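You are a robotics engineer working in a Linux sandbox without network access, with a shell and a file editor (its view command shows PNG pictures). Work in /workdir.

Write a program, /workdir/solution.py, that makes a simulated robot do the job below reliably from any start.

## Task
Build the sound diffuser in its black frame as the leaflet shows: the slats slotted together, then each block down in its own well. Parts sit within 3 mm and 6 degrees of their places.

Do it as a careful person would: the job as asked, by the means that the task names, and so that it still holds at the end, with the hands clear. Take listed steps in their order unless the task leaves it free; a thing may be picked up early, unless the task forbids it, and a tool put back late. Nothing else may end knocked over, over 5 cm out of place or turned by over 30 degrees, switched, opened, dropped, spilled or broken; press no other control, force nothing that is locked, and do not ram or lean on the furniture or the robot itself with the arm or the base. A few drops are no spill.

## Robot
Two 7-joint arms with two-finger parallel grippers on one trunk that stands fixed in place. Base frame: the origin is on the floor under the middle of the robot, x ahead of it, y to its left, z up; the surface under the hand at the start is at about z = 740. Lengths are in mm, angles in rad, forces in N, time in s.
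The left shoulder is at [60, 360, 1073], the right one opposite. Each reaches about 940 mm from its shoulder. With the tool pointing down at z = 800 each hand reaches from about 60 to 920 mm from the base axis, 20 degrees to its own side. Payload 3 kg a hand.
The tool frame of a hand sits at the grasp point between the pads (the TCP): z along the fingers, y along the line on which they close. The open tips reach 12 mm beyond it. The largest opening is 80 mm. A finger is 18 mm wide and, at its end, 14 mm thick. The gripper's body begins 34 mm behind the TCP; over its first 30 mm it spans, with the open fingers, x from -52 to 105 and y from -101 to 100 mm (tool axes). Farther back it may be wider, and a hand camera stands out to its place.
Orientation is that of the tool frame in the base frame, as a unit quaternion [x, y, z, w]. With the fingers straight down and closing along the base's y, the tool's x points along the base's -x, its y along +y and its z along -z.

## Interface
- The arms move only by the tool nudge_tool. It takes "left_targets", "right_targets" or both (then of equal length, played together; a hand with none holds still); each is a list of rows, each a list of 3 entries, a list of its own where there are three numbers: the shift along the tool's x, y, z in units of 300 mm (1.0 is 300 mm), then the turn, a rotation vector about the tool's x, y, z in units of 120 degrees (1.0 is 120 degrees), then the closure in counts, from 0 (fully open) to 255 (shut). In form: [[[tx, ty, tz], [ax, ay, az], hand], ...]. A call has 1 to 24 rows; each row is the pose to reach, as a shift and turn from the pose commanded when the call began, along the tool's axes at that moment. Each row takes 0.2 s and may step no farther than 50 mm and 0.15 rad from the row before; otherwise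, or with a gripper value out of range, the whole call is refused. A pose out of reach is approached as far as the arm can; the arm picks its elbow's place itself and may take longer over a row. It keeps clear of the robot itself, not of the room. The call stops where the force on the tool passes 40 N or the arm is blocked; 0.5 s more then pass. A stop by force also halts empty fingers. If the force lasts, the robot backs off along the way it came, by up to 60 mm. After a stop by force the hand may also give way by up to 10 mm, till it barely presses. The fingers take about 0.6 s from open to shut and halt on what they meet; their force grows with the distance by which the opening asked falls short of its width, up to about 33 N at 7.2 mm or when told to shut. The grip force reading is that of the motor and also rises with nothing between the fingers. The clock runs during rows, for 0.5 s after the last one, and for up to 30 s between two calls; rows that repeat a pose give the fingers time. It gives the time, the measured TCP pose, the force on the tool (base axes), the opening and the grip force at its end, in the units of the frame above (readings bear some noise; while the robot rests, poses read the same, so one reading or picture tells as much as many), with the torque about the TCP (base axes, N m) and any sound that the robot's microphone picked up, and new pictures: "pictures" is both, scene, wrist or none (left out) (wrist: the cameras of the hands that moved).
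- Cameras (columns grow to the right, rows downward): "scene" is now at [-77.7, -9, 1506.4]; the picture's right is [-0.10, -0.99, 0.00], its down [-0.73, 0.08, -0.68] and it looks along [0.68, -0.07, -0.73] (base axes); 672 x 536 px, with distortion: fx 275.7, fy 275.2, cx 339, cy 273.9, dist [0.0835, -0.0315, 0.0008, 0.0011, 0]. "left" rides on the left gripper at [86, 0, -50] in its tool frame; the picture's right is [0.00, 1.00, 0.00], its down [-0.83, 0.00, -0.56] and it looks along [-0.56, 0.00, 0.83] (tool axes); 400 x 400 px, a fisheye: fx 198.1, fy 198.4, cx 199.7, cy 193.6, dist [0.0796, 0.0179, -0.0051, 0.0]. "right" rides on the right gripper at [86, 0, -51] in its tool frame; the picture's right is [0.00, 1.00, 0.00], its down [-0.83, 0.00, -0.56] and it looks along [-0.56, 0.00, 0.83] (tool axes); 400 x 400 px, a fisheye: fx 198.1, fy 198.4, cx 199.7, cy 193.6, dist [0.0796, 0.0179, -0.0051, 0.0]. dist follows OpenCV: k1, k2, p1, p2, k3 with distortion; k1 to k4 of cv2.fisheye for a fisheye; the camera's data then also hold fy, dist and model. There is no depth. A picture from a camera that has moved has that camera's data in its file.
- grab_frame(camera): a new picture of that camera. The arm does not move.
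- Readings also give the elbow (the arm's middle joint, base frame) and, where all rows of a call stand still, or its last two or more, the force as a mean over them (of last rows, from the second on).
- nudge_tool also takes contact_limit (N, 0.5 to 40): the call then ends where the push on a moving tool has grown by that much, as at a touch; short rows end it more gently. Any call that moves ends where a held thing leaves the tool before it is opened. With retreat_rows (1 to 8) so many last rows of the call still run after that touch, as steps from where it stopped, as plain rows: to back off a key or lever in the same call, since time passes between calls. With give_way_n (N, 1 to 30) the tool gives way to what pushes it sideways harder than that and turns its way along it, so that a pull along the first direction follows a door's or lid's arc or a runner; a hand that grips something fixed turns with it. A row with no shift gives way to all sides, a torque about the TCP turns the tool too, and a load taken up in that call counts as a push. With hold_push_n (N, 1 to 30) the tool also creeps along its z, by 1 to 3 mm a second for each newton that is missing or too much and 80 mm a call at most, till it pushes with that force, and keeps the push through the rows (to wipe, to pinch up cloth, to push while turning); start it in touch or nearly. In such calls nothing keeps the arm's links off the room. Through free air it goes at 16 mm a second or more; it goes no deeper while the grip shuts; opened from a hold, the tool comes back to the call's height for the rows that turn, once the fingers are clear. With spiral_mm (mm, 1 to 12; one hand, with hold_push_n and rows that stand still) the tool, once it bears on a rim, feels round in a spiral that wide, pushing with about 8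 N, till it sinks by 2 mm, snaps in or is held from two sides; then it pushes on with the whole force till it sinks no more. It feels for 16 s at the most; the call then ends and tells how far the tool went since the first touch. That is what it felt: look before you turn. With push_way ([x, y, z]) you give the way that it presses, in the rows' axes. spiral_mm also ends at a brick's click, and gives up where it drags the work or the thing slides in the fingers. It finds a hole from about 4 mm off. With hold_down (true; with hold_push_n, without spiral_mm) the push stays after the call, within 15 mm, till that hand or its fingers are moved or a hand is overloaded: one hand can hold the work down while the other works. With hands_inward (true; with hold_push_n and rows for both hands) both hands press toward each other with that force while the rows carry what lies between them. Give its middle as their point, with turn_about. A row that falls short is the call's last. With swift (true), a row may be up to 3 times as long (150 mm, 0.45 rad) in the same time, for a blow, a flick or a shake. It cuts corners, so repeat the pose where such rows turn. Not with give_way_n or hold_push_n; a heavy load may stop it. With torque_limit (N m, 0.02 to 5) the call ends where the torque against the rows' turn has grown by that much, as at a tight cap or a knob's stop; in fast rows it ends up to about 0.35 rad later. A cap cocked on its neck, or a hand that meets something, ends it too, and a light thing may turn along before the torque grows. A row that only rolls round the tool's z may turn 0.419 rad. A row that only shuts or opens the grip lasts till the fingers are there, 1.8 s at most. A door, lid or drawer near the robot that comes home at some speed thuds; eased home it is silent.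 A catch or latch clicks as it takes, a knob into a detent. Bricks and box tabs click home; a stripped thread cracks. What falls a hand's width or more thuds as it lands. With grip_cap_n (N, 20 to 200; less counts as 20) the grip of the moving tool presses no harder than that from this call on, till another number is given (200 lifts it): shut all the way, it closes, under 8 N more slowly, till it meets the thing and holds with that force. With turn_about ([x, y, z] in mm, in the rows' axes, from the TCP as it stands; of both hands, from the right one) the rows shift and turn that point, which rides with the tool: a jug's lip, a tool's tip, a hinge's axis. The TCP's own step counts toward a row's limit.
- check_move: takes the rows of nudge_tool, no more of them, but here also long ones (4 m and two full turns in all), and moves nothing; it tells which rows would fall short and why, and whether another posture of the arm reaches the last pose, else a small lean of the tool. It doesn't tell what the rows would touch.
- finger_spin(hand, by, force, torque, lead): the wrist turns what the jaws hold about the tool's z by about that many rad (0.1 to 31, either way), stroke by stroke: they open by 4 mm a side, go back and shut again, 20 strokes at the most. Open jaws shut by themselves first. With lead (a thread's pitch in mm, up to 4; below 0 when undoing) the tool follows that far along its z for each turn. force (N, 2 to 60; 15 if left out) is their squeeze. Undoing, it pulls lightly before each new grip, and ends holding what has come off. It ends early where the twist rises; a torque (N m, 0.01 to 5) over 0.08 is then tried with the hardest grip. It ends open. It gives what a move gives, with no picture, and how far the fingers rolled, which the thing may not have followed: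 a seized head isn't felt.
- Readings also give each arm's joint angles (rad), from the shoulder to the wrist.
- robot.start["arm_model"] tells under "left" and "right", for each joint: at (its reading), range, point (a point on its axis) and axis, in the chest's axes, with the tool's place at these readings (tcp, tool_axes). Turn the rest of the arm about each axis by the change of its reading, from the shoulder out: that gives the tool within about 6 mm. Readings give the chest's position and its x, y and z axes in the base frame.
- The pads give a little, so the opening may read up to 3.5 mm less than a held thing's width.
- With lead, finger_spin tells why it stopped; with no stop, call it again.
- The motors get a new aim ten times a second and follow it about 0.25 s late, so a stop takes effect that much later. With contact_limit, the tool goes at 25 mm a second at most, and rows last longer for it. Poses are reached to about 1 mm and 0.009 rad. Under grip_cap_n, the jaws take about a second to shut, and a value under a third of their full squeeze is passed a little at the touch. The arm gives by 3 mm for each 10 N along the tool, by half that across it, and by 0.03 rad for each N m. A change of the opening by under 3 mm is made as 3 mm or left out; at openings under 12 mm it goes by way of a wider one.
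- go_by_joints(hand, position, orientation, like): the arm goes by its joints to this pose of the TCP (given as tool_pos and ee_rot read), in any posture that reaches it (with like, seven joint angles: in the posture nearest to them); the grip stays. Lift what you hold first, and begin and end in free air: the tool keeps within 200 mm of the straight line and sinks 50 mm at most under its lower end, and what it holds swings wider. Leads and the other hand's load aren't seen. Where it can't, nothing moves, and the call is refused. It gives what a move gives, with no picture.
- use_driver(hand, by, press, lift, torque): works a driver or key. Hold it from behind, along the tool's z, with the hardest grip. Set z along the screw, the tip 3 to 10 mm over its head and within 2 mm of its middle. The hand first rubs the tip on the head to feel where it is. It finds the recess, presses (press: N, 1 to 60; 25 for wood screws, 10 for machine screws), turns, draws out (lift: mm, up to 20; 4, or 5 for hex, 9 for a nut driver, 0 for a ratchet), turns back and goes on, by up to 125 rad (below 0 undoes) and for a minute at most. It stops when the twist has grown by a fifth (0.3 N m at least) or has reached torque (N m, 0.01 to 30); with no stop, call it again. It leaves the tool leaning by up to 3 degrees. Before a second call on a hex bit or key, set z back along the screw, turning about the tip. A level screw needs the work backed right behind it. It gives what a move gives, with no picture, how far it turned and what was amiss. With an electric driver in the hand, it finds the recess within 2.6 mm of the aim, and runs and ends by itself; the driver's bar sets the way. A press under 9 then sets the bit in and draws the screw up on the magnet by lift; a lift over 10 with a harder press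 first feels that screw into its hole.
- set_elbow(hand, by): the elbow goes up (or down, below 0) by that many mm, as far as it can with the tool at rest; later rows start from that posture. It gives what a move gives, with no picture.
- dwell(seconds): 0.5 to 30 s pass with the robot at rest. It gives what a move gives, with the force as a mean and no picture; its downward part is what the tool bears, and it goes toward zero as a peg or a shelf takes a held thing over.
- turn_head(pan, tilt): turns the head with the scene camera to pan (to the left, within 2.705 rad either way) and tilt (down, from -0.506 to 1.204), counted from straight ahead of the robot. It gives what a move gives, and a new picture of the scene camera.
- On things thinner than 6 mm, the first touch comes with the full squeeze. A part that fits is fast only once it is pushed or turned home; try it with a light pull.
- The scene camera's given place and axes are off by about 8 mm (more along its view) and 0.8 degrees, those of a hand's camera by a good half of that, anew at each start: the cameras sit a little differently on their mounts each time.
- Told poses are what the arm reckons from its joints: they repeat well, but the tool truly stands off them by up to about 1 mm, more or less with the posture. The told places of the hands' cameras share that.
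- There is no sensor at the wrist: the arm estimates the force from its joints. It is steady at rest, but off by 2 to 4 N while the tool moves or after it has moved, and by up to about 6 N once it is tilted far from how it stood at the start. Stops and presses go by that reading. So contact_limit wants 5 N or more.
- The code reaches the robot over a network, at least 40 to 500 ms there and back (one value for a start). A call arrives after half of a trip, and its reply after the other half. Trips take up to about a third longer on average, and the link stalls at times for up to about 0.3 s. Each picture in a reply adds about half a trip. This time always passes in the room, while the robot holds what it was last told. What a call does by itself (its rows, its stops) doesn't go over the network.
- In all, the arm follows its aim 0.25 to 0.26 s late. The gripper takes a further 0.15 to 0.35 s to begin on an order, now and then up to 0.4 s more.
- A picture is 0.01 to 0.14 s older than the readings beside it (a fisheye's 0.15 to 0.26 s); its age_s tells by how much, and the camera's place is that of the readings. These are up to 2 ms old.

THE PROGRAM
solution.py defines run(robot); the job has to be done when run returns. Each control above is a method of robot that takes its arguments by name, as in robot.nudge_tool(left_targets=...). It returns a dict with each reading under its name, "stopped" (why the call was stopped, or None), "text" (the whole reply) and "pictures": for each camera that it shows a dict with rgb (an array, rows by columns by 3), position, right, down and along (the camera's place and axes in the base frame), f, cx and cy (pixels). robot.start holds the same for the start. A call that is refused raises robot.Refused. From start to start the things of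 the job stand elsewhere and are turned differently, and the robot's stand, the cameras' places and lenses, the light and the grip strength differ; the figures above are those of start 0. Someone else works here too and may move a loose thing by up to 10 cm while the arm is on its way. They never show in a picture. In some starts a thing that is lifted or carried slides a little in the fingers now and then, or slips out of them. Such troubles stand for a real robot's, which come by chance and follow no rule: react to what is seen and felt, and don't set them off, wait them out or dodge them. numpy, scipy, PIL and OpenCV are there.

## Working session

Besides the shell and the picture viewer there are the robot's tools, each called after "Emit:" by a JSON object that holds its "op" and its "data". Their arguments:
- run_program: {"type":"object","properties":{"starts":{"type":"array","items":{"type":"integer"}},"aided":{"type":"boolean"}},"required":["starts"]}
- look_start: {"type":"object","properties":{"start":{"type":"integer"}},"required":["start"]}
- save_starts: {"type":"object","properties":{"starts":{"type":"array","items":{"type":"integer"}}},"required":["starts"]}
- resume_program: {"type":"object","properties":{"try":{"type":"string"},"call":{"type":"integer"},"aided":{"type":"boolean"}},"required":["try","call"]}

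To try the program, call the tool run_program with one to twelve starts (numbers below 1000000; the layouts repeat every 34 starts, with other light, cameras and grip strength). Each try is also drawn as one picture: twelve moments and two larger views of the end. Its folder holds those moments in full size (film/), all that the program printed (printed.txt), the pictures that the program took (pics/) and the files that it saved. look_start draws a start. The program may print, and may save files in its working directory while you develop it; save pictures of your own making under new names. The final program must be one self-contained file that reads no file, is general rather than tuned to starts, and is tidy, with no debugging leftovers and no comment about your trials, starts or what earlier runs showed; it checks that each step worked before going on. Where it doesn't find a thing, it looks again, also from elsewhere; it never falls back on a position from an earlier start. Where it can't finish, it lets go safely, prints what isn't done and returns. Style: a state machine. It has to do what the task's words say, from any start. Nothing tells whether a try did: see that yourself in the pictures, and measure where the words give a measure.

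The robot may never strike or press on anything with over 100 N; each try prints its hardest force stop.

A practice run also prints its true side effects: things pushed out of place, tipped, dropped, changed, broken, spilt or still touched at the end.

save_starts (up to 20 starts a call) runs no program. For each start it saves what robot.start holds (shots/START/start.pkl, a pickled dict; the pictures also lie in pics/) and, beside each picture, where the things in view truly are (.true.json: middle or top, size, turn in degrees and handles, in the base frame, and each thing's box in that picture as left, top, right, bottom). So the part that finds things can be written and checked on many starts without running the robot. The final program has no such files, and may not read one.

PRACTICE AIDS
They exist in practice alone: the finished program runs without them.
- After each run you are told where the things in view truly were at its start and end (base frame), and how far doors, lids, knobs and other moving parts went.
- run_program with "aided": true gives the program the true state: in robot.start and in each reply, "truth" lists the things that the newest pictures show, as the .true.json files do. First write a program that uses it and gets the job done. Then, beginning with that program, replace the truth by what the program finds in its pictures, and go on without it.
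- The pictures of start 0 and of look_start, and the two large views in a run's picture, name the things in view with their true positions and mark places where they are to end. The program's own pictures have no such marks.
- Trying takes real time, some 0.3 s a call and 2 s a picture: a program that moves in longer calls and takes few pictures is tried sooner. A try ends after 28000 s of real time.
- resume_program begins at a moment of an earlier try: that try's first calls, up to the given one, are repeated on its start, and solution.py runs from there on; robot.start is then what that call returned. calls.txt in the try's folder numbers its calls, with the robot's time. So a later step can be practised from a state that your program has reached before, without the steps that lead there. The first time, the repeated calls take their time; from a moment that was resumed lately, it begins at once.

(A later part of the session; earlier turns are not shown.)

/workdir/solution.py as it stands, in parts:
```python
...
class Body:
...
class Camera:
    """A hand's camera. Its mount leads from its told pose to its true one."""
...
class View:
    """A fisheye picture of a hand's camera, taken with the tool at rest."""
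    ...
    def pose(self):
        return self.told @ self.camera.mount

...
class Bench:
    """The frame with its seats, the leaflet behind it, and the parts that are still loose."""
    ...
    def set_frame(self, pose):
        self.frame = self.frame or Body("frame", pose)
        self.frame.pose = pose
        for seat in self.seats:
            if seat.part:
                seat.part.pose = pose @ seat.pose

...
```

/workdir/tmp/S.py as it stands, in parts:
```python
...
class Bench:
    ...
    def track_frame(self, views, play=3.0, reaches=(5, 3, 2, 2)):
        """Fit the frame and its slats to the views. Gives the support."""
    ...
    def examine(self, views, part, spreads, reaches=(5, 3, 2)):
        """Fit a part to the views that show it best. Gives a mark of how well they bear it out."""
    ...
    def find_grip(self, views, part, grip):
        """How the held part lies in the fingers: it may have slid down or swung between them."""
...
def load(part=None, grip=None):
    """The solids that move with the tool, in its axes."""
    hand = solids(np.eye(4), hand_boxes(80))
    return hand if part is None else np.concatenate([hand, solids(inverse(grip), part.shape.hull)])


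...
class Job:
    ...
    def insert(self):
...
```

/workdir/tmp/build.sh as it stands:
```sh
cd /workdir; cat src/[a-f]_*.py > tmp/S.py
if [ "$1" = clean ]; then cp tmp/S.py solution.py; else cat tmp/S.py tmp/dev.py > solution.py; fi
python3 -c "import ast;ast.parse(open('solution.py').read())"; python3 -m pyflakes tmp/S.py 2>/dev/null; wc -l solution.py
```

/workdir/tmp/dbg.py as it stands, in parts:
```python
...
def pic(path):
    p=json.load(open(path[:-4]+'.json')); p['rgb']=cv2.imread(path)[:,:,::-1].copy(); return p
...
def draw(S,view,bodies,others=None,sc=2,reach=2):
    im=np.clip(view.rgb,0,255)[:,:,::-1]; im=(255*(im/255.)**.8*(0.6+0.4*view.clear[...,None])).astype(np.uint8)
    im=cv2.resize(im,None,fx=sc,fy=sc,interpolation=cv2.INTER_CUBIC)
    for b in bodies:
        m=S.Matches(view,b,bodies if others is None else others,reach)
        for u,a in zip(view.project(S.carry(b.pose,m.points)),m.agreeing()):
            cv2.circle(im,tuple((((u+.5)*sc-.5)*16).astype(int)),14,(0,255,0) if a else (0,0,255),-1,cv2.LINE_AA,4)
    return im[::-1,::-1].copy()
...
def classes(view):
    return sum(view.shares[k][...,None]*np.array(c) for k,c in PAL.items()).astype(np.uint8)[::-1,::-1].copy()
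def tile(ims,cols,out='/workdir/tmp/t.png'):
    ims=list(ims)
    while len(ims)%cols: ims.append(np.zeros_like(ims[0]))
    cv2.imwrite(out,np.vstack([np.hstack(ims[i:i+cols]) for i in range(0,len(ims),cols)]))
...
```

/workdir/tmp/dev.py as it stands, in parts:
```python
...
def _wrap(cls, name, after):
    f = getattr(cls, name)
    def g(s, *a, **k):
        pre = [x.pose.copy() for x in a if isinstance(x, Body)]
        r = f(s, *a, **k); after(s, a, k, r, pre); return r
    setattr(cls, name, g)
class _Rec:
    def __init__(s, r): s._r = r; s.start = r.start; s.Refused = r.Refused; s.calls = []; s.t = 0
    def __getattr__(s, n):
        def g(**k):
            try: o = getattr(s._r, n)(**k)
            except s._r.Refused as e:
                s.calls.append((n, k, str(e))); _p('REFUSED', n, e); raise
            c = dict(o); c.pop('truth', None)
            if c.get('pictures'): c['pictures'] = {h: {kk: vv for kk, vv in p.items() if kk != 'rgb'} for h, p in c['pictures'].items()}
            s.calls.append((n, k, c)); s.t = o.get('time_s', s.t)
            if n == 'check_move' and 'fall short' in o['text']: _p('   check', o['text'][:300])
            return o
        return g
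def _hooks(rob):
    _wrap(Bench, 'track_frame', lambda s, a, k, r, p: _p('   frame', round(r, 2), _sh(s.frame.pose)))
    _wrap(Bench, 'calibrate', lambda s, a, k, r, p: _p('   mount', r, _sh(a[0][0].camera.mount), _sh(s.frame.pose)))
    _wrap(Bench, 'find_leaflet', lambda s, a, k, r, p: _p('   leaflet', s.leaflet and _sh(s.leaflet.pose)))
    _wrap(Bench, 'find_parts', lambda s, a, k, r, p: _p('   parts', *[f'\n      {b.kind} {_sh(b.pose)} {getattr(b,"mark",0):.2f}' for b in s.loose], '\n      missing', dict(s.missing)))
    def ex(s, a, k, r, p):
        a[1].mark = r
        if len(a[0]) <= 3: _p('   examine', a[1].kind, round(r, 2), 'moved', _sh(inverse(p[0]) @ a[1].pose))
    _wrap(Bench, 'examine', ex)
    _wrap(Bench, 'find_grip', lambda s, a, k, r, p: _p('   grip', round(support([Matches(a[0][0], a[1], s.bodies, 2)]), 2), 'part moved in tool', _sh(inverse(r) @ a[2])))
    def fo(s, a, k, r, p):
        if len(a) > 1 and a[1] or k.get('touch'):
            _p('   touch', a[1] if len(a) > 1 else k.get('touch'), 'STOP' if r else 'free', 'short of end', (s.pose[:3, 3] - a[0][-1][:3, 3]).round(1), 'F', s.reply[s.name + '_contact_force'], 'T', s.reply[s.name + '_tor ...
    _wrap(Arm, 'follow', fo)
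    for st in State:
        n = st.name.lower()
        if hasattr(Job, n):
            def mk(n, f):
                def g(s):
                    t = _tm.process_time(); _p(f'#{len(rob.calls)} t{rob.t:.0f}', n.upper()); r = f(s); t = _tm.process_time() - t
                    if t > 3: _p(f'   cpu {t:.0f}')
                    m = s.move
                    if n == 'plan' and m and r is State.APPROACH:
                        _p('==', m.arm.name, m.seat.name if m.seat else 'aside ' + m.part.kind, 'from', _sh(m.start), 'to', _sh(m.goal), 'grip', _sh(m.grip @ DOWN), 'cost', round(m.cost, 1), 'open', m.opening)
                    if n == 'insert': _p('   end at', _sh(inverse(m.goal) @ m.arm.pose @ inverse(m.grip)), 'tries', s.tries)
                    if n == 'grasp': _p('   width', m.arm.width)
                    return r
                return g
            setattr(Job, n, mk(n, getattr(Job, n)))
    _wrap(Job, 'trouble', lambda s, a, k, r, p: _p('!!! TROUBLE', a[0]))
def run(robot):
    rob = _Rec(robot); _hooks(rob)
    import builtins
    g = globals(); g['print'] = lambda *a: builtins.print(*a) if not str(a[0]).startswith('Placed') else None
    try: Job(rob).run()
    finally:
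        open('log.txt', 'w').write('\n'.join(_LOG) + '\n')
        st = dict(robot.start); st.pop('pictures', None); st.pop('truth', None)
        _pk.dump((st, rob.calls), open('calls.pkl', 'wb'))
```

View /workdir/runs/009_start0/film.png

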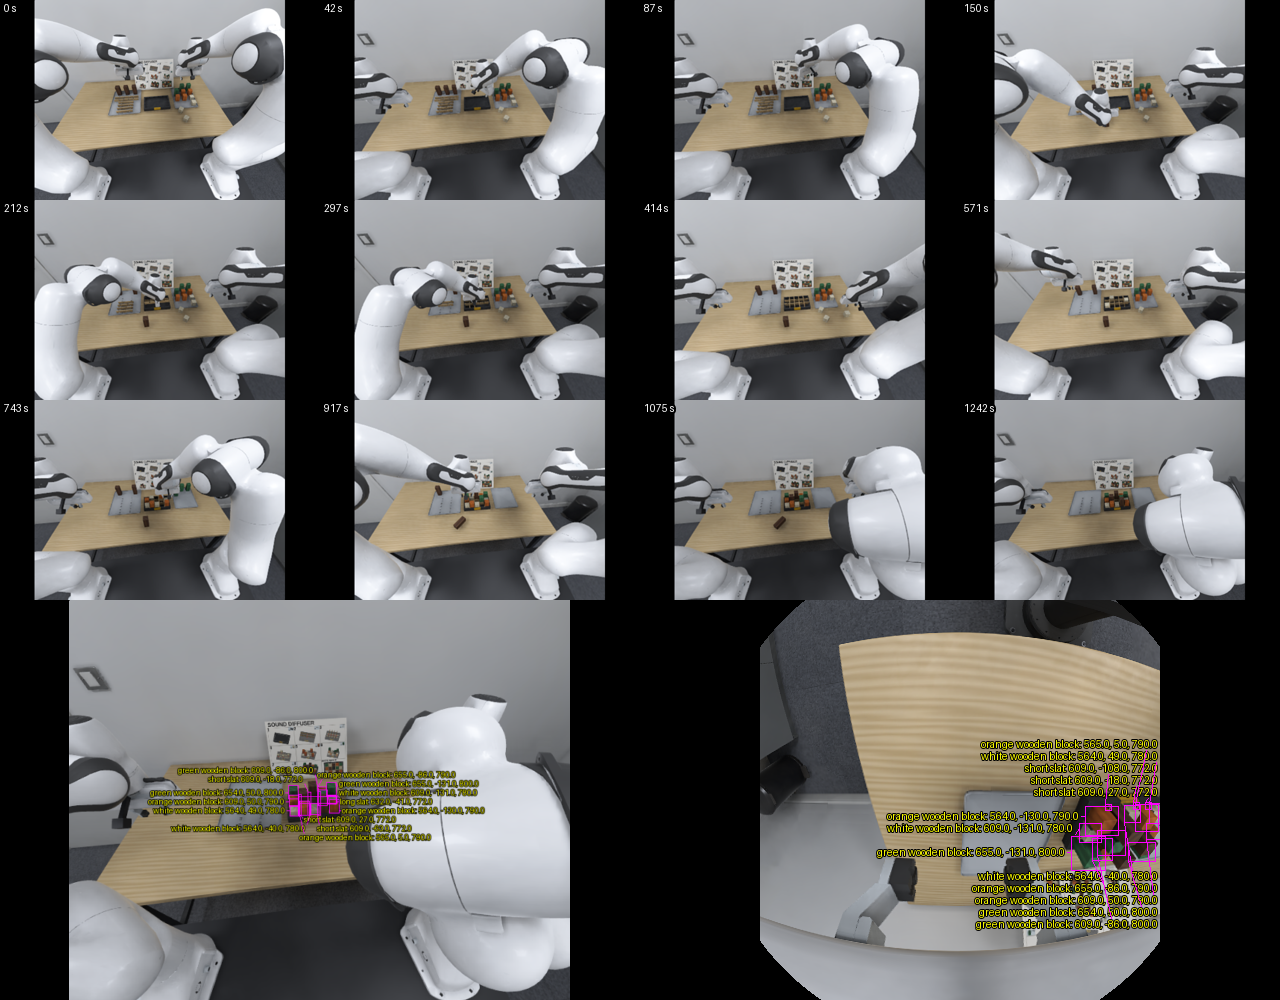

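```bash
cd /workdir; cat > tmp/brief.py <<'E'
import sys,re
for d in sys.argv[1:]:
    out=[];cur=''
    for l in open(d+'/log.txt'):
        l=l.rstrip()
        if l.startswith('=='):
            m=re.match(r'== (\w+) (.*?) from (\[.*?\])(\[.*?\]) to (\[.*?\])(\[.*?\]) grip (\[.*?\])(\[.*?\])',l)
            g=[float(x) for x in m[8][1:-1].split()]; p=[float(x) for x in m[7][1:-1].split()]
            out.append(cur); cur=f"{call} {m[1][0].upper()} {m[2].replace('column','c').replace('row','r').replace(' block','').replace(', ',' ')} l{g[1]:.0f} y{g[2]:.0f}"+(f" o{abs(p[0])+abs(p[1]):.0f}" if abs(p[0])+abs(p[1])>1 else '')+':'
        elif l.startswith('#'): call=l.split()[0]; st=l.split()[-1]; cur+=' SURVEY' if st=='SURVEY' else ' INSPECT' if st=='INSPECT' else ''
        elif l.startswith('   examine'): cur+=' e'+re.search(r' (\d\.\d+) moved',l)[1][1:]
        elif l.startswith('   grip'):
            v=[float(x) for x in re.findall(r'-?\d+\.\d*',l)]; cur+=f' g{v[0]:.2f}'.replace('0.','.')+(f'({v[1]:.0f},{v[3]:.0f},{v[5]:.0f}deg)' if max(abs(v[1]),abs(v[3]),abs(v[5]))>2.5 else '')
        elif l.startswith('   frame'): cur+=' f'+l.split()[1][1:]
        elif l.startswith('   end at'): cur+=' end'+re.sub(r' +',' ',re.search(r'\[.*?\]',l)[0])
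        elif l.startswith('!!!'): cur+=' \n   '+call+' '+l[:150]
        elif l.startswith('      missing'): cur+=' miss'+l[14:].replace(' block','').replace("'",'')
        elif l.startswith('   check'): cur+=' chk'
        elif l.startswith('REFUSED'): cur+=' '+l[:200]
    out.append(cur); print(d); print('\n'.join(out))
E
python3 tmp/brief.py runs/009_start0; python3 - <<'E'
import pickle,numpy as np
st,c=pickle.load(open('/workdir/runs/009_start0/calls.pkl','rb'))
for i,(n,k,o) in enumerate(c):
    if n=='nudge_tool' and (i%25==0 or o['stopped'] and 'left the' in o['stopped']): print(i,o['left_elbow'],o['right_elbow'],np.round(o['right_joint angles'],1),o['stopped'] and o['stopped'][:60])
E
```

```text
runs/009_start0
 f.91 f.32 SURVEY miss{white: 1} miss{white: 1} chk
#33 L aside brn l-0 y0: e.92 g.90 e.92
#46 L long slat r 1 l-0 y180: e.94 g.85 f.88 g.89 f.82 end[ 0.5 -0.5 -1. ] f.87 e.93
#61 L long slat r 2 l-0 y180: e.94 g.89 f.89 g.89 f.86 end[ 0.4 -0.8 -0.6] f.89 e.94
#76 L short slat c 1 l-0 y0: e.91 g.86 f.9 g.86 f.84 end[-0.1 -0.2 -0.5] f.91 e.88 chk
#91 L short slat c 2 l-0 y0: e.91 g.83 f.89 g.85 f.83 end[ 0.3 -0.2 -0.2] f.9 e.89
#107 L short slat c 3 l-0 y0: e.91 g.81 f.87 g.87 f.84 end[ 0.8 -0.4 -0.6] f.87 e.87
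#122 L short slat c 4 l-0 y0: e.89 g.87 f.86 g.87 f.79 end[-0.5 0.1 -0.5] f.86 e.89 chk chk chk chk chk chk
#137 R aside white l-0 y0: e.88 g.78 e.57
#156 R white r 1 c 2 l-0 y0: e.65 g.79 f.85 g.78 f.85 end[-1. 0.4 34. ] g.76 f.83 end[-0.1 -0.4 33.4] g.71 f.82 end[ 0.8 0.6 -1.2] f.89 e.79
#179 R white r 2 c 5 l-0 y90: e.84 g.76 f.76 g.80 f.83 end[ 0.3 0.7 -1.1] f.78 e.77
#194 R white r 3 c 1 l-0 y0: e.76 g.82 f.83 g.81 f.77 end[ 0.3 -0.4 -0.8] f.85 e.87 
   #209 !!! TROUBLE no way is seen to place a white block SURVEY miss{}
#216 R white r 3 c 3 l-0 y90: e.36 
   #217 !!! TROUBLE the white block is not where it was SURVEY miss{}
#226 R white r 3 c 3 l-0 y0: e.71 g.80 f.8 g.79 f.81 end[ 0.8 0.3 -1.1] f.85 e.85
#242 R orange r 1 c 4 l-0 y90: e.89 g.76 f.77 g.67 f.73 end[ 0.6 0.5 -1. ] f.77 e.81
#257 R orange r 2 c 1 l-0 y0: e.91 g.69 f.86 g.70 f.77 end[ 0.3 0.6 -0.9] f.82 e.86
#272 R orange r 3 c 2 l-0 y0: e.91 g.82 f.77 g.87 f.75 end[ 0.8 0.3 -1. ] f.78 e.82
#287 R orange r 3 c 5 l5 y0: e.91 g.82 f.69 g.85 f.68 end[ 0.6 0.2 -1.2] f.69 e.83
#302 R green r 1 c 1 l-0 y0: e.91 g.83 f.81 g.80 f.76 end[ 0.6 -0.4 -1. ] f.81 e.82
#317 R green r 1 c 5 l-0 y90: e.86 g.84 f.78 g.84 f.73 end[ 0.5 0.4 -1.7] f.64 e.81
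#332 R green r 2 c 4 l-0 y0: e.91 g.82 f.71 g.87 f.71 end[ 0.6 -0.1 -1. ] f.69 e.85 chk chk chk chk chk chk
#347 L aside brn l-0 y0: e.92 g.90 e.92
#366 L brn r 1 c 3 l-0 y0: e.91 g.82 f.7 g.88 f.74 end[ 0.6 -0.3 -0.6] f.73 e.86
#381 L brn r 2 c 2 l-0 y0: e.92 
   #386 !!! TROUBLE the part has slipped from the fingers SURVEY miss{brown: 1} miss{}
#411 L brn r 2 c 2 l-0 y0: e.79 g.89 f.75 g.76 f.73 end[ 0.6 0.2 -0.3] f.79 e.77 chk chk chk chk chk chk chk chk chk chk chk chk chk chk chk chk chk chk chk chk chk chk chk chk chk chk chk chk chk chk chk chk chk chk chk chk chk chk chk chk chk chk chk chk chk chk chk chk chk chk chk chk chk chk chk chk chk chk chk chk chk chk chk chk chk chk 
   #426 !!! TROUBLE no way is seen to place a brown block SURVEY miss{brown: 1} miss{}
#514 R brn r 3 c 4 l-45 y0: e.83 g.86 f.45 
   #521 !!! TROUBLE the frame is not where it was e.88
#531 R brn r 3 c 4 l-45 y0: e.85 g.86 f.5 g.88 f.58 end[-0.2 1. -0.6] f.42 e.76 INSPECT f.74 e.32 e.82 e.73 e.62 e.87 e.86 e.87 e.71 e.87 e.9 e.93 e.81 e.92 e.78
0 [211.0, 309.8, 1358.0] [-42.0, -363.1, 1383.0] [-0.1 -0.6 -0.1  2.8 -0.1  0.9 -0.2] None
25 [-46.8, 394.9, 1380.0] [-13.0, -420.0, 1386.1] [ 0.2 -0.5 -0.6  2.7 -0.3  0.9  0.7] None
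50 [327.9, 308.8, 1253.1] [-55.1, -454.1, 1363.9] [ 0.4 -0.7 -0.6  2.7 -0.4  1.   0.1] None
75 [257.1, 223.0, 1293.9] [-54.9, -453.9, 1364.0] [ 0.4 -0.7 -0.6  2.7 -0.4  1.   0.1] None
100 [272.1, 196.9, 1261.0] [-54.9, -453.9, 1364.0] [ 0.4 -0.7 -0.6  2.7 -0.4  1.   0.1] None
125 [318.1, 333.1, 1271.0] [-55.1, -453.0, 1364.2] [ 0.4 -0.7 -0.6  2.7 -0.4  1.   0.1] None
150 [-50.8, 413.0, 1376.0] [73.0, -422.0, 1393.1] [ 0.5 -0.2 -0.8  2.8 -0.3  0.6 -0. ] None
175 [-50.1, 411.8, 1376.1] [262.0, -159.0, 1231.9] [ 0.9  0.8 -0.4  1.6  0.4  0.8  0.3] None
200 [-50.1, 411.8, 1376.1] [204.8, -189.2, 1311.0] [ 1.   0.5 -0.3  1.8  0.2  0.9  0.5] None
225 [250.8, 303.0, 1332.0] [-57.8, -519.3, 1333.0] [ 0.6 -0.8 -0.8  2.7 -0.6  1.1  0.3] None
250 [-47.9, 399.2, 1379.1] [268.1, -217.0, 1279.9] [ 0.7  0.6 -0.3  1.8  0.2  0.7 -1.3] None
275 [-47.9, 399.2, 1379.1] [322.1, -281.1, 1251.0] [ 0.4  0.8 -0.5  1.8  0.6  0.7 -0.4] None
300 [-47.9, 399.2, 1379.1] [228.0, -211.0, 1309.9] [ 0.9  0.5 -0.5  2.1  0.4  0.7  0.1] None
325 [-47.9, 399.2, 1379.1] [266.0, -251.2, 1301.9] [ 0.6  0.5 -0.2  1.9  0.1  0.7 -1.3] None
375 [283.1, 207.1, 1255.9] [-57.7, -478.0, 1354.2] [ 0.5 -0.7 -0.7  2.7 -0.5  1.1  0.2] None
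387 [152.0, 292.1, 1378.8] [-57.7, -478.0, 1354.2] [ 0.5 -0.7 -0.7  2.7 -0.5  1.1  0.2] stopped in row 3 (left hand): the held thing left the tool; 
400 [-50.0, 407.6, 1377.0] [147.0, -332.8, 1386.9] [ 1.   0.  -0.8  2.3  0.   0.9 -1.4] None
425 [229.0, 200.9, 1302.9] [13.2, -187.8, 1346.0] [ 2.2  0.7 -2.4  2.7  0.5  1.1 -0.7] None
500 [-59.2, 458.1, 1361.0] [17.0, -180.9, 1343.1] [ 2.1  0.8 -2.4  2.7  0.6  1.1 -0.7] None
525 [-59.9, 537.0, 1319.8] [29.9, -100.0, 1268.0] [ 2.   0.8 -1.2  1.9  0.5  1.2 -1.2] None
550 [-60.0, 536.0, 1320.1] [166.8, -139.0, 1287.9] [ 1.4  0.7 -1.   1.7  0.7  1.1 -1.4] None
```

```bash
cd /workdir; ls runs/009_start0/pics | head -12 | tr '\n' ' '; head -8 runs/009_start0/calls.txt | cut -c1-150; grep 'check ' runs/009_start0/log.txt | sed 's/[0-9.]* mm and [0-9.]* rad//' | cut -c1-260 | sort | uniq -c | sort -rn | head -30; grep -n -A8 '#411 ' runs/009_start0/log.txt | cut -c1-200 | head -20;  grep  '^== ' runs/009_start0/log.txt | tail -6 | cut -c1-220
```

```text
000_left.json 000_left.png 000_right.json 000_right.png 000_scene.json 000_scene.png 003_left.json 003_left.png 005_left.json 005_left.png 006_left.json 006_left.png 1 2.2 s nudge_tool
2 4.9 s nudge_tool
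3 8.8 s nudge_tool
4 12.0 s nudge_tool
5 14.1 s nudge_tool
6 18.3 s nudge_tool
7 23.6 s nudge_tool
8 26.8 s nudge_tool
     26    check right hand would fall short: row 2, 3, 4, 5, 6, 7, 8, 9, 10 (row 2: the arm would meet the other arm; short by ; another posture of the arm reaches the last pose)
     15    check right hand would fall short: row 2, 3, 4, 5, 6, 7, 8, 9 (row 2: the arm would meet the other arm; short by ; another posture of the arm reaches the last pose)
     12    check right hand would fall short: row 2, 3, 4, 5, 6, 7, 8, 9, 10, 11 (row 2: the arm would meet the other arm; short by ; another posture of the arm reaches the last pose)
      6    check right hand would fall short: row 2, 3, 4, 5, 6, 7, 8 (row 2: the arm would meet the other arm; short by ; another posture of the arm reaches the last pose)
      4    check left hand would fall short: row 5, 6 (row 5: the arm would meet the other arm; short by ; no clear posture reaches the last pose from here; it does with the tool turned by [-0.524, 0.0, 0.0] rad about the base axes)
      2    check right hand would fall short: row 2, 3, 4, 5, 6, 7, 8, 9, 10 (row 2: the arm would meet the other arm; short by ; no clear posture reaches the last pose from here; it does with the tool turned by [0.367, 0.0, -0.367] rad about the base axes)
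      2    check right hand would fall short: row 2, 3, 4, 5, 6, 7, 8, 9, 10 (row 2: the arm would meet the other arm; short by ; no clear posture reaches the last pose from here; it does with the tool turned by [0.192, 0.0, -0.192] rad about the base axes)
      1    check right hand would fall short: row 6, 7 (row 6: the arm would meet the other arm; short by ; no clear posture reaches the last pose from here)
      1    check right hand would fall short: row 5, 6, 7 (row 5: the arm would meet the other arm; short by ; no clear posture reaches the last pose from here)
      1    check right hand would fall short: row 5, 6 (row 5: the arm would meet the other arm; short by ; no clear posture reaches the last pose from here)
      1    check right hand would fall short: row 4, 5, 6 (row 4: the arm would meet the other arm; short by ; no clear posture reaches the last pose from here; it does with the tool turned by [-0.367, -0.367, 0.0] rad about the base axes)
      1    check right hand would fall short: row 4, 5 (row 4: the arm would meet the other arm; short by ; no clear posture reaches the last pose from here; it does with the tool turned by [-0.367, -0.367, 0.0] rad about the base axes)
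      1    check right hand would fall short: row 4, 5 (row 4: the arm would meet the other arm; short by ; no clear posture reaches the last pose from here)
      1    check right hand would fall short: row 2, 3, 4, 5, 6, 7, 8, 9, 10, 11 (row 2: the arm would meet the other arm; short by ; no clear posture reaches the last pose from here; it does with the tool turned by [0.14, 0.192, 0.14] rad about the base axes)
      1    check right hand would fall short: row 2, 3, 4, 5, 6, 7, 8, 9, 10 (row 2: the arm would meet the other arm; short by ; no clear posture reaches the last pose from here; it does with the tool turned by [0.0, -0.524, 0.0] rad about the base axes)
      1    check right hand would fall short: row 2, 3, 4, 5, 6, 7, 8, 9, 10 (row 2: the arm would meet the other arm; short by ; no clear posture reaches the last pose from here; it does with the tool turned by [0.0, -0.192, -0.192] rad about the base axes)
      1    check left hand would fall short: row 7, 8 (row 7: the arm would meet the other arm; short by ; no clear posture reaches the last pose from here; it does with the tool turned by [-0.524, 0.0, 0.0] rad about the base axes)
      1    check left hand would fall short: row 6, 7 (row 6: joint 7 at its end (1 is at the shoulder); short by ; another posture of the arm reaches the last pose)
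      1    check left hand would fall short: row 4, 5, 6, 7, 8, 9, 10 (row 4: joint 7 at its end (1 is at the shoulder); short by ; another posture of the arm reaches the last pose)
      1    check left hand would fall short: row 4, 5 (row 4: the arm would meet the other arm; short by ; no clear posture reaches the last pose from here; it does with the tool turned by [-0.524, 0.0, 0.0] rad about the base axes)
577:#411 t982 PLAN
578-== left brown block, row 2, column 2 from [789.6 334.9 795. ][ 0.  -1.2 -0.6] to [611.2   5.3 809.3][-0.   0.  -0.2] grip [ 0.   0.  42.5][ 0. -0.  0.] cost 0.4 open 58.0
579-#412 t982 APPROACH
580-   examine brown block 0.79 moved [ 1.2  0.8 -0.2][-0.   0.1  0.4]
581-#413 t993 GRASP
582-   touch 8 free short of end [-0.3  0.6  0.2] F [-0.4, 0.3, 0.1] T [0.13, 0.01, 0.2]
583-   width 38.0
584-#416 t999 CARRY
585-   grip 0.89 part moved in tool [-1.1 -0.   0.2][0.3 1.4 0. ]
== left aside brown block from [788.6 175.3 794.8][-0.  -0.  -1.3] to [469.6 259.7 792.5][ 0.   0.  -0.1] grip [ 0.   0.  42.5][ 0. -0.  0.] cost 0.5 open 58.0
== left brown block, row 1, column 3 from [469.2 259.3 790.4][-0.  -0.  -0.2] to [653.8 -41.1 809.8][ 0.   0.  -0.1] grip [ 0.   0.  42.5][ 0. -0.  0.] cost 0.3 open 58.0
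== left brown block, row 2, column 2 from [388.8  59.4 790.5][-0.   0.   0.5] to [611.2   5.3 809.3][-0.   0.  -0.2] grip [ 0.   0.  42.5][ 0. -0.  0.] cost 0.4 open 58.0
== left brown block, row 2, column 2 from [789.6 334.9 795. ][ 0.  -1.2 -0.6] to [611.2   5.3 809.3][-0.   0.  -0.2] grip [ 0.   0.  42.5][ 0. -0.  0.] cost 0.4 open 58.0
== right brown block, row 3, column 4 from [406.7 114.5 758.1][-60.7  89.9  77.1] to [565.6 -84.7 810. ][ 0.  -0.  -0.2] grip [ 0.   0.  45.3][  0. -45.   0.] cost 5.7 open 58.0
== right brown block, row 3, column 4 from [405.8 115.1 758.6][-59.6  89.9  78.4] to [565.6 -84.7 810.5][ 0.   0.  -0.2] grip [ 0.   0.  45.3][  0. -45.   0.] cost 5.7 open 58.0
```

```bash
cd /workdir; python3 - <<'E'
s=open('tmp/dev.py').read()
s=s.replace("def _hooks(rob):\n","""_SNAP = []
def _snap(what, b, views, part=None, extra=None):
    bodies = b.bodies
    _SNAP.append(dict(what=what, call=_ROB[0].n, views=[(v.tag, v.tool, v.opening_, v.camera.mount.copy()) for v in views],
        frame=b.frame and b.frame.pose.copy(), leaflet=b.leaflet and b.leaflet.pose.copy(), seats=[s.part and s.part.pose.copy() for s in b.seats] if False else [None if s.part is None else s.part.pose.copy() for s in b.seats],
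        loose=[(p.kind, p.pose.copy()) for p in b.loose], part=None if part is None else (part.kind, part.pose.copy(), bodies.index(part) if part in bodies else None), extra=extra))
_ROB = []
def _pre(cls, name, before):
    f = getattr(cls, name)
    def g(s, *a, **k):
        before(s, a, k); return f(s, *a, **k)
    setattr(cls, name, g)
def _hooks(rob):
    _ROB.append(rob)
    def vw(s, a, k, r, p): r.tag = (rob.n, s.name); r.opening_ = s.width
    _wrap(Arm, 'view', vw)
    _pre(Bench, 'track_frame', lambda s, a, k: _snap('frame', s, a[0], None, (a[1:], k)))
    _pre(Bench, 'find_parts', lambda s, a, k: _snap('parts', s, a[0], None, a[1:]))
    _pre(Bench, 'find_grip', lambda s, a, k: _snap('grip', s, a[0], a[1], a[2]))
    _pre(Bench, 'examine', lambda s, a, k: len(a[0]) <= 3 and _snap('examine', s, a[0], a[1], a[2:]))
""")
s=s.replace("s.calls = []; s.t = 0","s.calls = []; s.t = 0; s.n = 0")
s=s.replace("        def g(**k):\n            try: o","        def g(**k):\n            s.n += 1\n            try: o")
s=s.replace("        _pk.dump((st","        _pk.dump(_SNAP, open('snaps.pkl', 'wb'))\n        _pk.dump((st")
open('tmp/dev.py','w').write(s)
E
cat > tmp/replay.py <<'E'
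# replays a run's own program on its recorded replies, with the present add-on
import sys,os,pickle,cv2,json
d=os.path.abspath(sys.argv[1]); st,calls=pickle.load(open(d+'/calls.pkl','rb'))
src=open(d+'/solution.py').read().split('# ======================= development')[0]+open('/workdir/tmp/dev.py').read()
class R:
    class Refused(Exception): pass
    start=st; i=0
    def __getattr__(s,n):
        def g(**k):
            nn,kk,o=calls[s.i]; s.i+=1; assert nn==n,(s.i,nn,n)
            if isinstance(o,str): raise s.Refused(o)
            o=dict(o)
            if o.get('pictures'): o['pictures']={h:dict(p,rgb=cv2.imread(f'{d}/pics/{s.i:03d}_{h}.png')[:,:,::-1].copy()) for h,p in o['pictures'].items()}
            return o
        return g
os.makedirs('/workdir/tmp/rp',exist_ok=True); os.chdir('/workdir/tmp/rp')
import types; m=types.ModuleType('sol'); sys.modules['sol']=m; exec(src,m.__dict__); m.run(R())
os.system(f'cp snaps.pkl {d}/')
E
cat >> tmp/dbg.py <<'E'

_VC={}
def restore(S,run,sn):
    """bench, views, part from a snapshot"""
    b=S.Bench()
    if sn['frame'] is not None: b.set_frame(sn['frame'].copy())
    if sn['leaflet'] is not None: b.leaflet=S.Body('leaflet',sn['leaflet'])
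    for s,p in zip(b.seats,sn['seats']):
        if p is not None: s.part=S.Body(s.kind,p.copy())
    b.loose=[S.Body(k,p.copy()) for k,p in sn['loose']]
    views=[]
    for (n,h),tool,op,mount in sn['views']:
        if (run,n) not in _VC:
            if len(_VC)>40: _VC.clear()
            cam=S.Camera(); cam.mount=mount; _VC[run,n]=S.View(pic(f'{run}/pics/{n:03d}_{h}.png'),cam,tool,op)
        views.append(_VC[run,n])
    part=None
    if sn['part']: part=b.bodies[sn['part'][2]] if sn['part'][2] is not None else S.Body(sn['part'][0],sn['part'][1].copy())
    return b,views,part
def snaps(run,what=None,call=None):
    return [s for s in pickle.load(open(run+'/snaps.pkl','rb')) if (what is None or s['what']==what) and (call is None or s['call'] in call)]
E
time python3 tmp/replay.py runs/009_start0; diff <(grep -v cpu tmp/rp/log.txt) <(grep -v cpu runs/009_start0/log.txt) | head -5
```

```text
4a5,727
>    mount True [ 1.8 -0.5  6.4][0.5 0.2 0.4] [611.6 -39.2 740. ][ 0.   0.  -0.2]
>    mount True [-1.5 -3.1 -2. ][-0.2  0.7 -0.1] [609.6 -40.4 740. ][ 0.   0.  -0.1]
>    leaflet [833.6 -49.9 740. ][ 0.  28.  -0.1]
> #12 t42 SURVEY[ WARN:0@1.560] global loadsave.cpp:275 findDecoder imread_('/workdir/runs/009_start0/pics/004_left.png'): can't open/read file: check file path/integrity
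Traceback (most recent call last):
  File "/workdir/tmp/replay.py", line 17, in <module>
    import types; m=types.ModuleType('sol'); sys.modules['sol']=m; exec(src,m.__dict__); m.run(R())
                                                                                         ~~~~~^^^^^
  File "<string>", line 1429, in run
  File "<string>", line 1104, in run
  File "<string>", line 1414, in g
  File "<string>", line 1165, in calibrate
  File "<string>", line 1150, in look_near_frame
  File "<string>", line 1144, in look
  File "<string>", line 1136, in travel
  File "<string>", line 1360, in g
  File "<string>", line 659, in follow
  File "<string>", line 1367, in g
  File "/workdir/tmp/replay.py", line 13, in g
    if o.get('pictures'): o['pictures']={h:dict(p,rgb=cv2.imread(f'{d}/pics/{s.i:03d}_{h}.png')[:,:,::-1].copy()) for h,p in o['pictures'].items()}
                                                      ~~~~~~~~~~~~~~~~~~~~~~~~~~~~~~~~~~~~~~~~~^^^^^^^^^^
TypeError: 'NoneType' object is not subscriptable

real	0m1.789s
user	0m2.243s
sys	0m0.207s
```

```bash
cd /workdir; ls runs/009_start0/pics/*.png | xargs -n1 basename | sed 's/.png//' | tr '\n' ' '; ls runs/009_start0/pics/*.png | wc -l; python3 -c "
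import pickle
st,c=pickle.load(open('runs/009_start0/calls.pkl','rb')); print(sum(1 for n,k,o in c if not isinstance(o,str) and o.get('pictures')), [(i+1,list(o.get('pictures') or {})) for i,(n,k,o) in enumerate(c[:8])])"; du -sh runs/*; df -h . | tail -1; wc -l src/*
```

```text
000_left 000_right 000_scene 003_left 005_left 006_left 008_left 009_left 012_right 014_right 015_right 017_right 019_right 020_right 022_right 025_left 026_left 028_left 031_right 032_right 034_right 035_right 037_right 038_right 041_left 043_left 044_left 046_left 047_left 049_left 053_left 059_left 066_left 068_left 075_left 078_left 084_left 087_left 093_left 097_left 102_left 105_left 111_left 114_left 120_left 123_left 129_left 133_left 139_left 141_left 147_left 150_left 156_left 158_left 164_left 167_left 173_left 182_right 188_right 193_right 195_right 201_right 204_right 209_right 213_right 218_right 220_right 226_right 229_right 235_right 237_right 242_right 246_right 251_right 252_right 253_right 254_right 256_left 257_left 259_left 262_right 263_right 264_right 265_right 267_left 268_left 270_left 273_right 278_right 281_right 287_right 289_right 294_right 298_right 303_right 305_right 310_right 313_right 319_right 321_right 326_right 329_right 335_right 337_right 342_right 345_right 350_right 353_right 358_right 361_right 366_right 368_right 374_right 377_right 382_right 384_right 389_right 393_right 398_right 407_left 412_left 418_left 420_left 425_left 428_left 433_left 435_left 440_left 444_right 445_right 446_right 448_left 449_left 450_left 452_right 453_right 454_right 455_right 456_right 457_right 459_left 461_left 462_left 463_left 464_left 465_left 467_left 472_left 475_left 481_left 549_right 550_right 551_right 554_left 555_left 556_left 558_right 559_right 560_right 561_right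 562_right 563_right 565_left 566_left 567_left 568_left 569_left 570_left 575_right 581_right 588_right 590_right 597_right 600_right 605_right 606_right 607_right 608_right 178
175 [(1, []), (2, []), (3, ['left']), (4, ['left']), (5, ['left']), (6, ['left']), (7, ['left']), (8, [])]
1000K	runs/002_start1
7.8M	runs/004_start0
5.1M	runs/005_start0
6.6M	runs/006_start0
22M	runs/007_start0
4.3M	runs/008_start0
44M	runs/009_start0
/dev/vda        252G  1.6G   80G   2% /
  265 src/a_model.py
  311 src/b_vision.py
  119 src/c_arm.py
  186 src/d_bench.py
  177 src/e_plan.py
  287 src/f_job.py
 1345 total
```

```bash
cd /workdir; python3 - <<'E'
s=open('tmp/replay.py').read()
s=s.replace("cv2.imread(f'{d}/pics/{s.i:03d}_{h}.png')","cv2.imread(files.pop(0))").replace("class R:","import glob; files=sorted(glob.glob(d+'/pics/*.png'),key=lambda f:int(os.path.basename(f).split('_')[0]))[3:]\nclass R:")
open('tmp/replay.py','w').write(s)
s=open('tmp/dbg.py').read()
s=s.replace("pic(f'{run}/pics/{n:03d}_{h}.png')","pic(picfile(run,n))").replace("_VC={}","""_VC={}; _PF={}
def picfile(run,n):
    import os
    if run not in _PF:
        st,c=pickle.load(open(run+'/calls.pkl','rb')); files=sorted(glob.glob(run+'/pics/*.png'),key=lambda f:int(os.path.basename(f).split('_')[0]))[3:]
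        _PF[run]=dict(zip([i+1 for i,(_,k,o) in enumerate(c) if not isinstance(o,str) and o.get('pictures')],files))
    return _PF[run][n]""")
open('tmp/dbg.py','w').write(s)
E
time python3 tmp/replay.py runs/009_start0; diff <(grep -v cpu tmp/rp/log.txt) <(grep -v cpu runs/009_start0/log.txt) | head -5
cat > tmp/t6.py <<'E'
import sys; sys.path.insert(0,'/workdir/tmp')
from dbg import *
import S
run=sys.argv[1]; ims=[]
for a in sys.argv[2:]:
    what,call=a.split(':'); sn=snaps(run,what,[int(call)])[0]; b,V,part=restore(S,run,sn)
    if what=='frame': r=b.track_frame(V); bodies=[b.frame]+[p for p in b.seated if p.is_slat]
    if what=='examine': r=b.examine(V,part,*sn['extra']); bodies=[part]
    if what=='grip': b.find_grip(V,part,sn['extra']); r=0; bodies=[part]
    print(a,r); ims+=[draw(S,V[0],bodies,b.bodies),cv2.resize(classes(V[0]),None,fx=2,fy=2)]
tile(ims,2)
E
python3 tmp/t6.py runs/009_start0 examine:217 frame:521
```

```text
Trouble: no way is seen to place a white block.
Trouble: the white block is not where it was.
Trouble: the part has slipped from the fingers.
Trouble: no way is seen to place a brown block.
Trouble: the frame is not where it was.
The diffuser is built.
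real	1m26.400s
user	1m29.863s
sys	0m3.058s
Traceback (most recent call last):
  File "/workdir/tmp/t6.py", line 6, in <module>
    what,call=a.split(':'); sn=snaps(run,what,[int(call)])[0]; b,V,part=restore(S,run,sn)
                               ~~~~~~~~~~~~~~~~~~~~~~~~~~~^^^
IndexError: list index out of range
```

View /workdir/tmp/t.png

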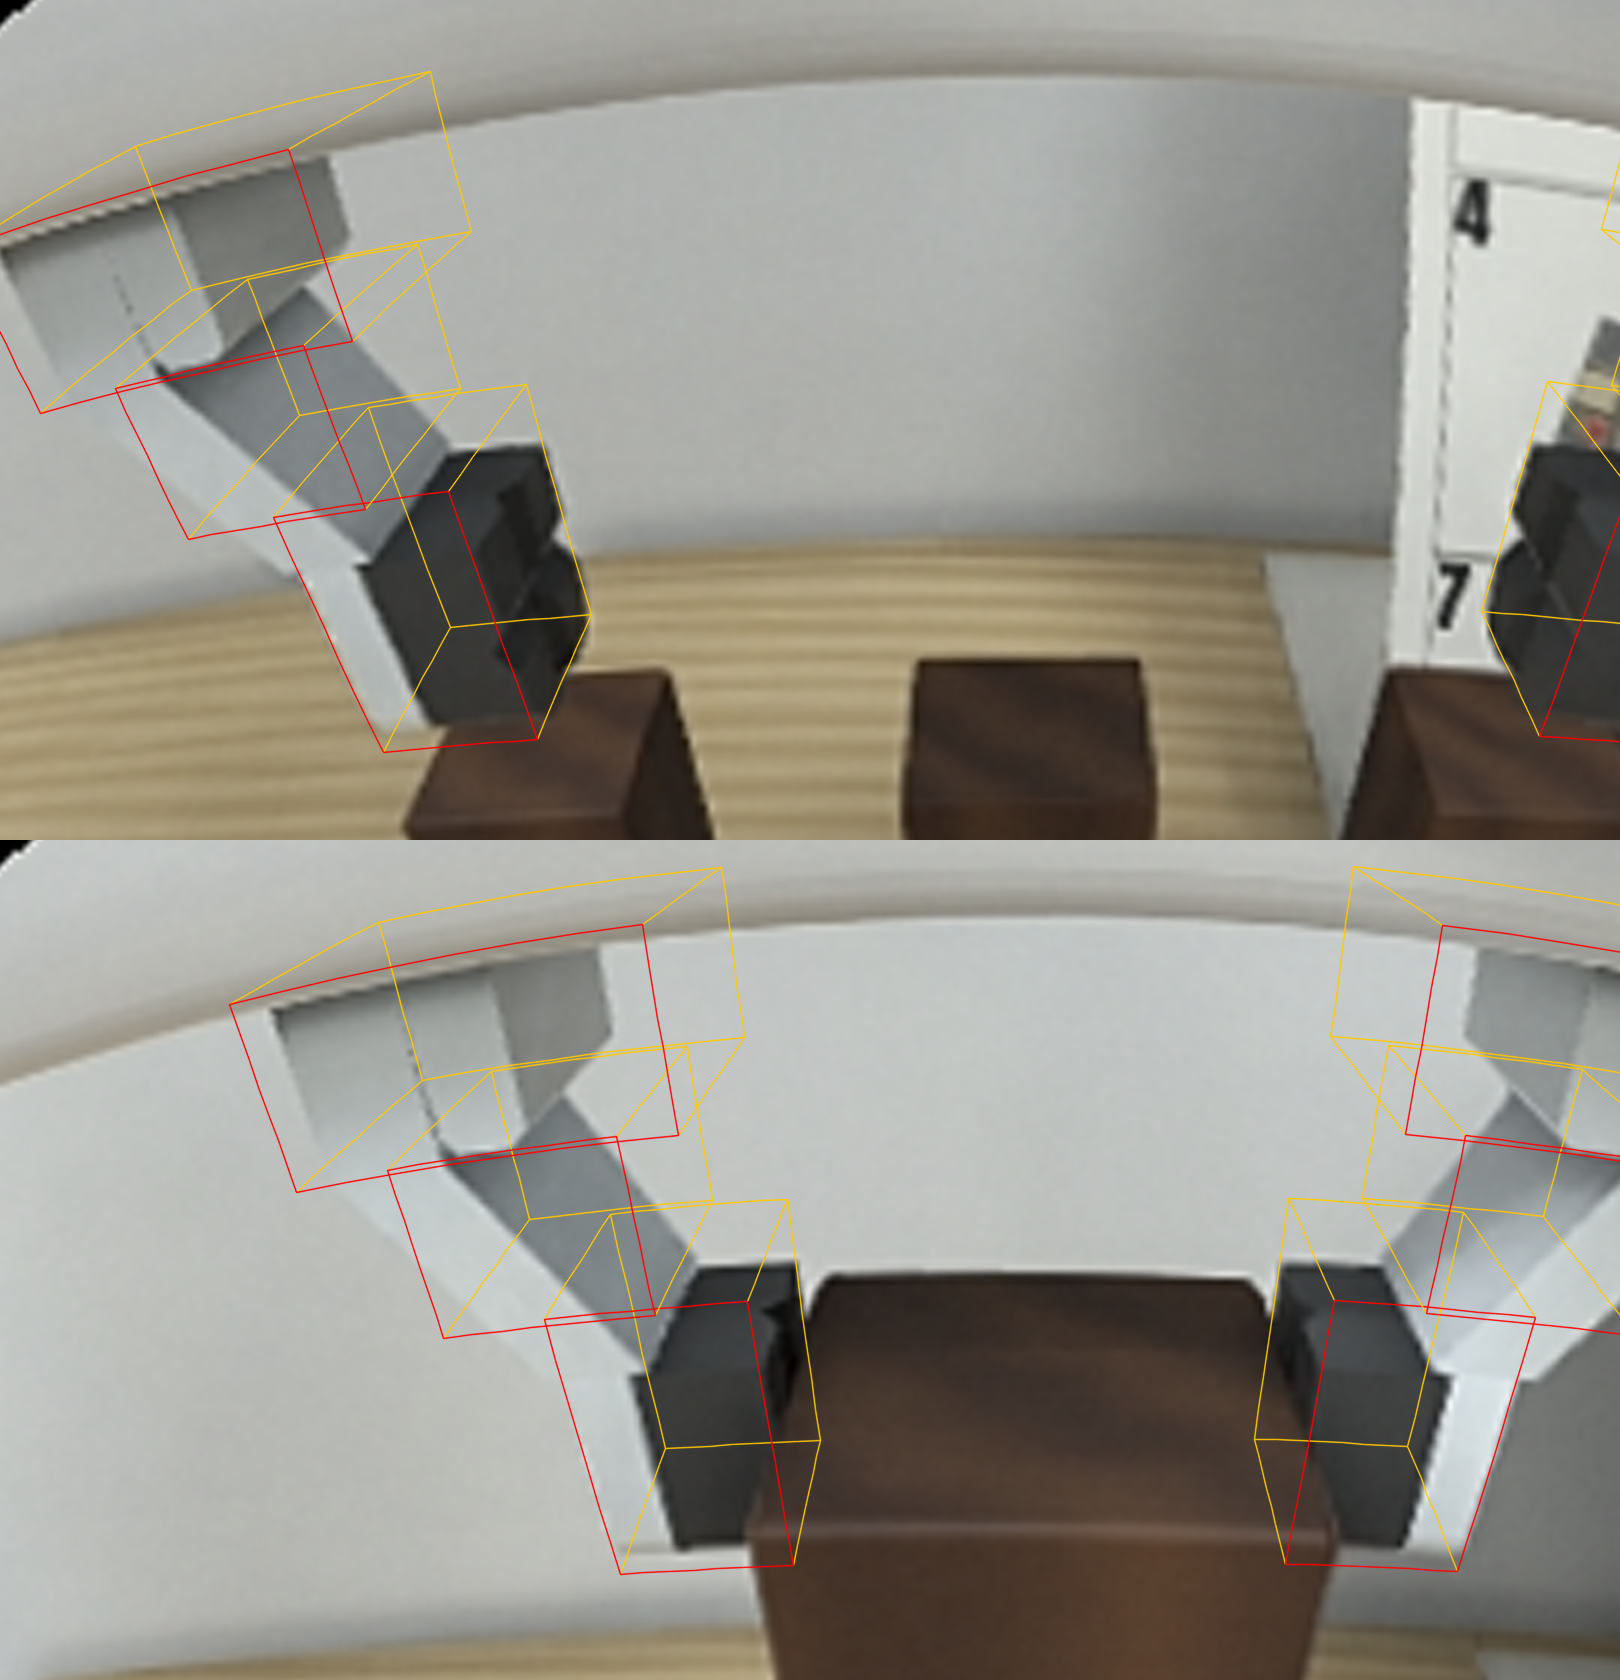

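```bash
cd /workdir; sed -i 's/sn=snaps(run,what,\[int(call)\])\[0\]/sn=[s for s in snaps(run,what) if s["call"]>=int(call)][0]/' tmp/t6.py; sed -i 's/^tile(ims,2)/tile([cv2.resize(i,(700,700),interpolation=cv2.INTER_AREA) for i in ims],2)/' tmp/t6.py; rm tmp/t.png; python3 tmp/t6.py runs/009_start0 examine:217 frame:521
```

```text
examine:217 0.36
frame:521 0.4451219512195122
```

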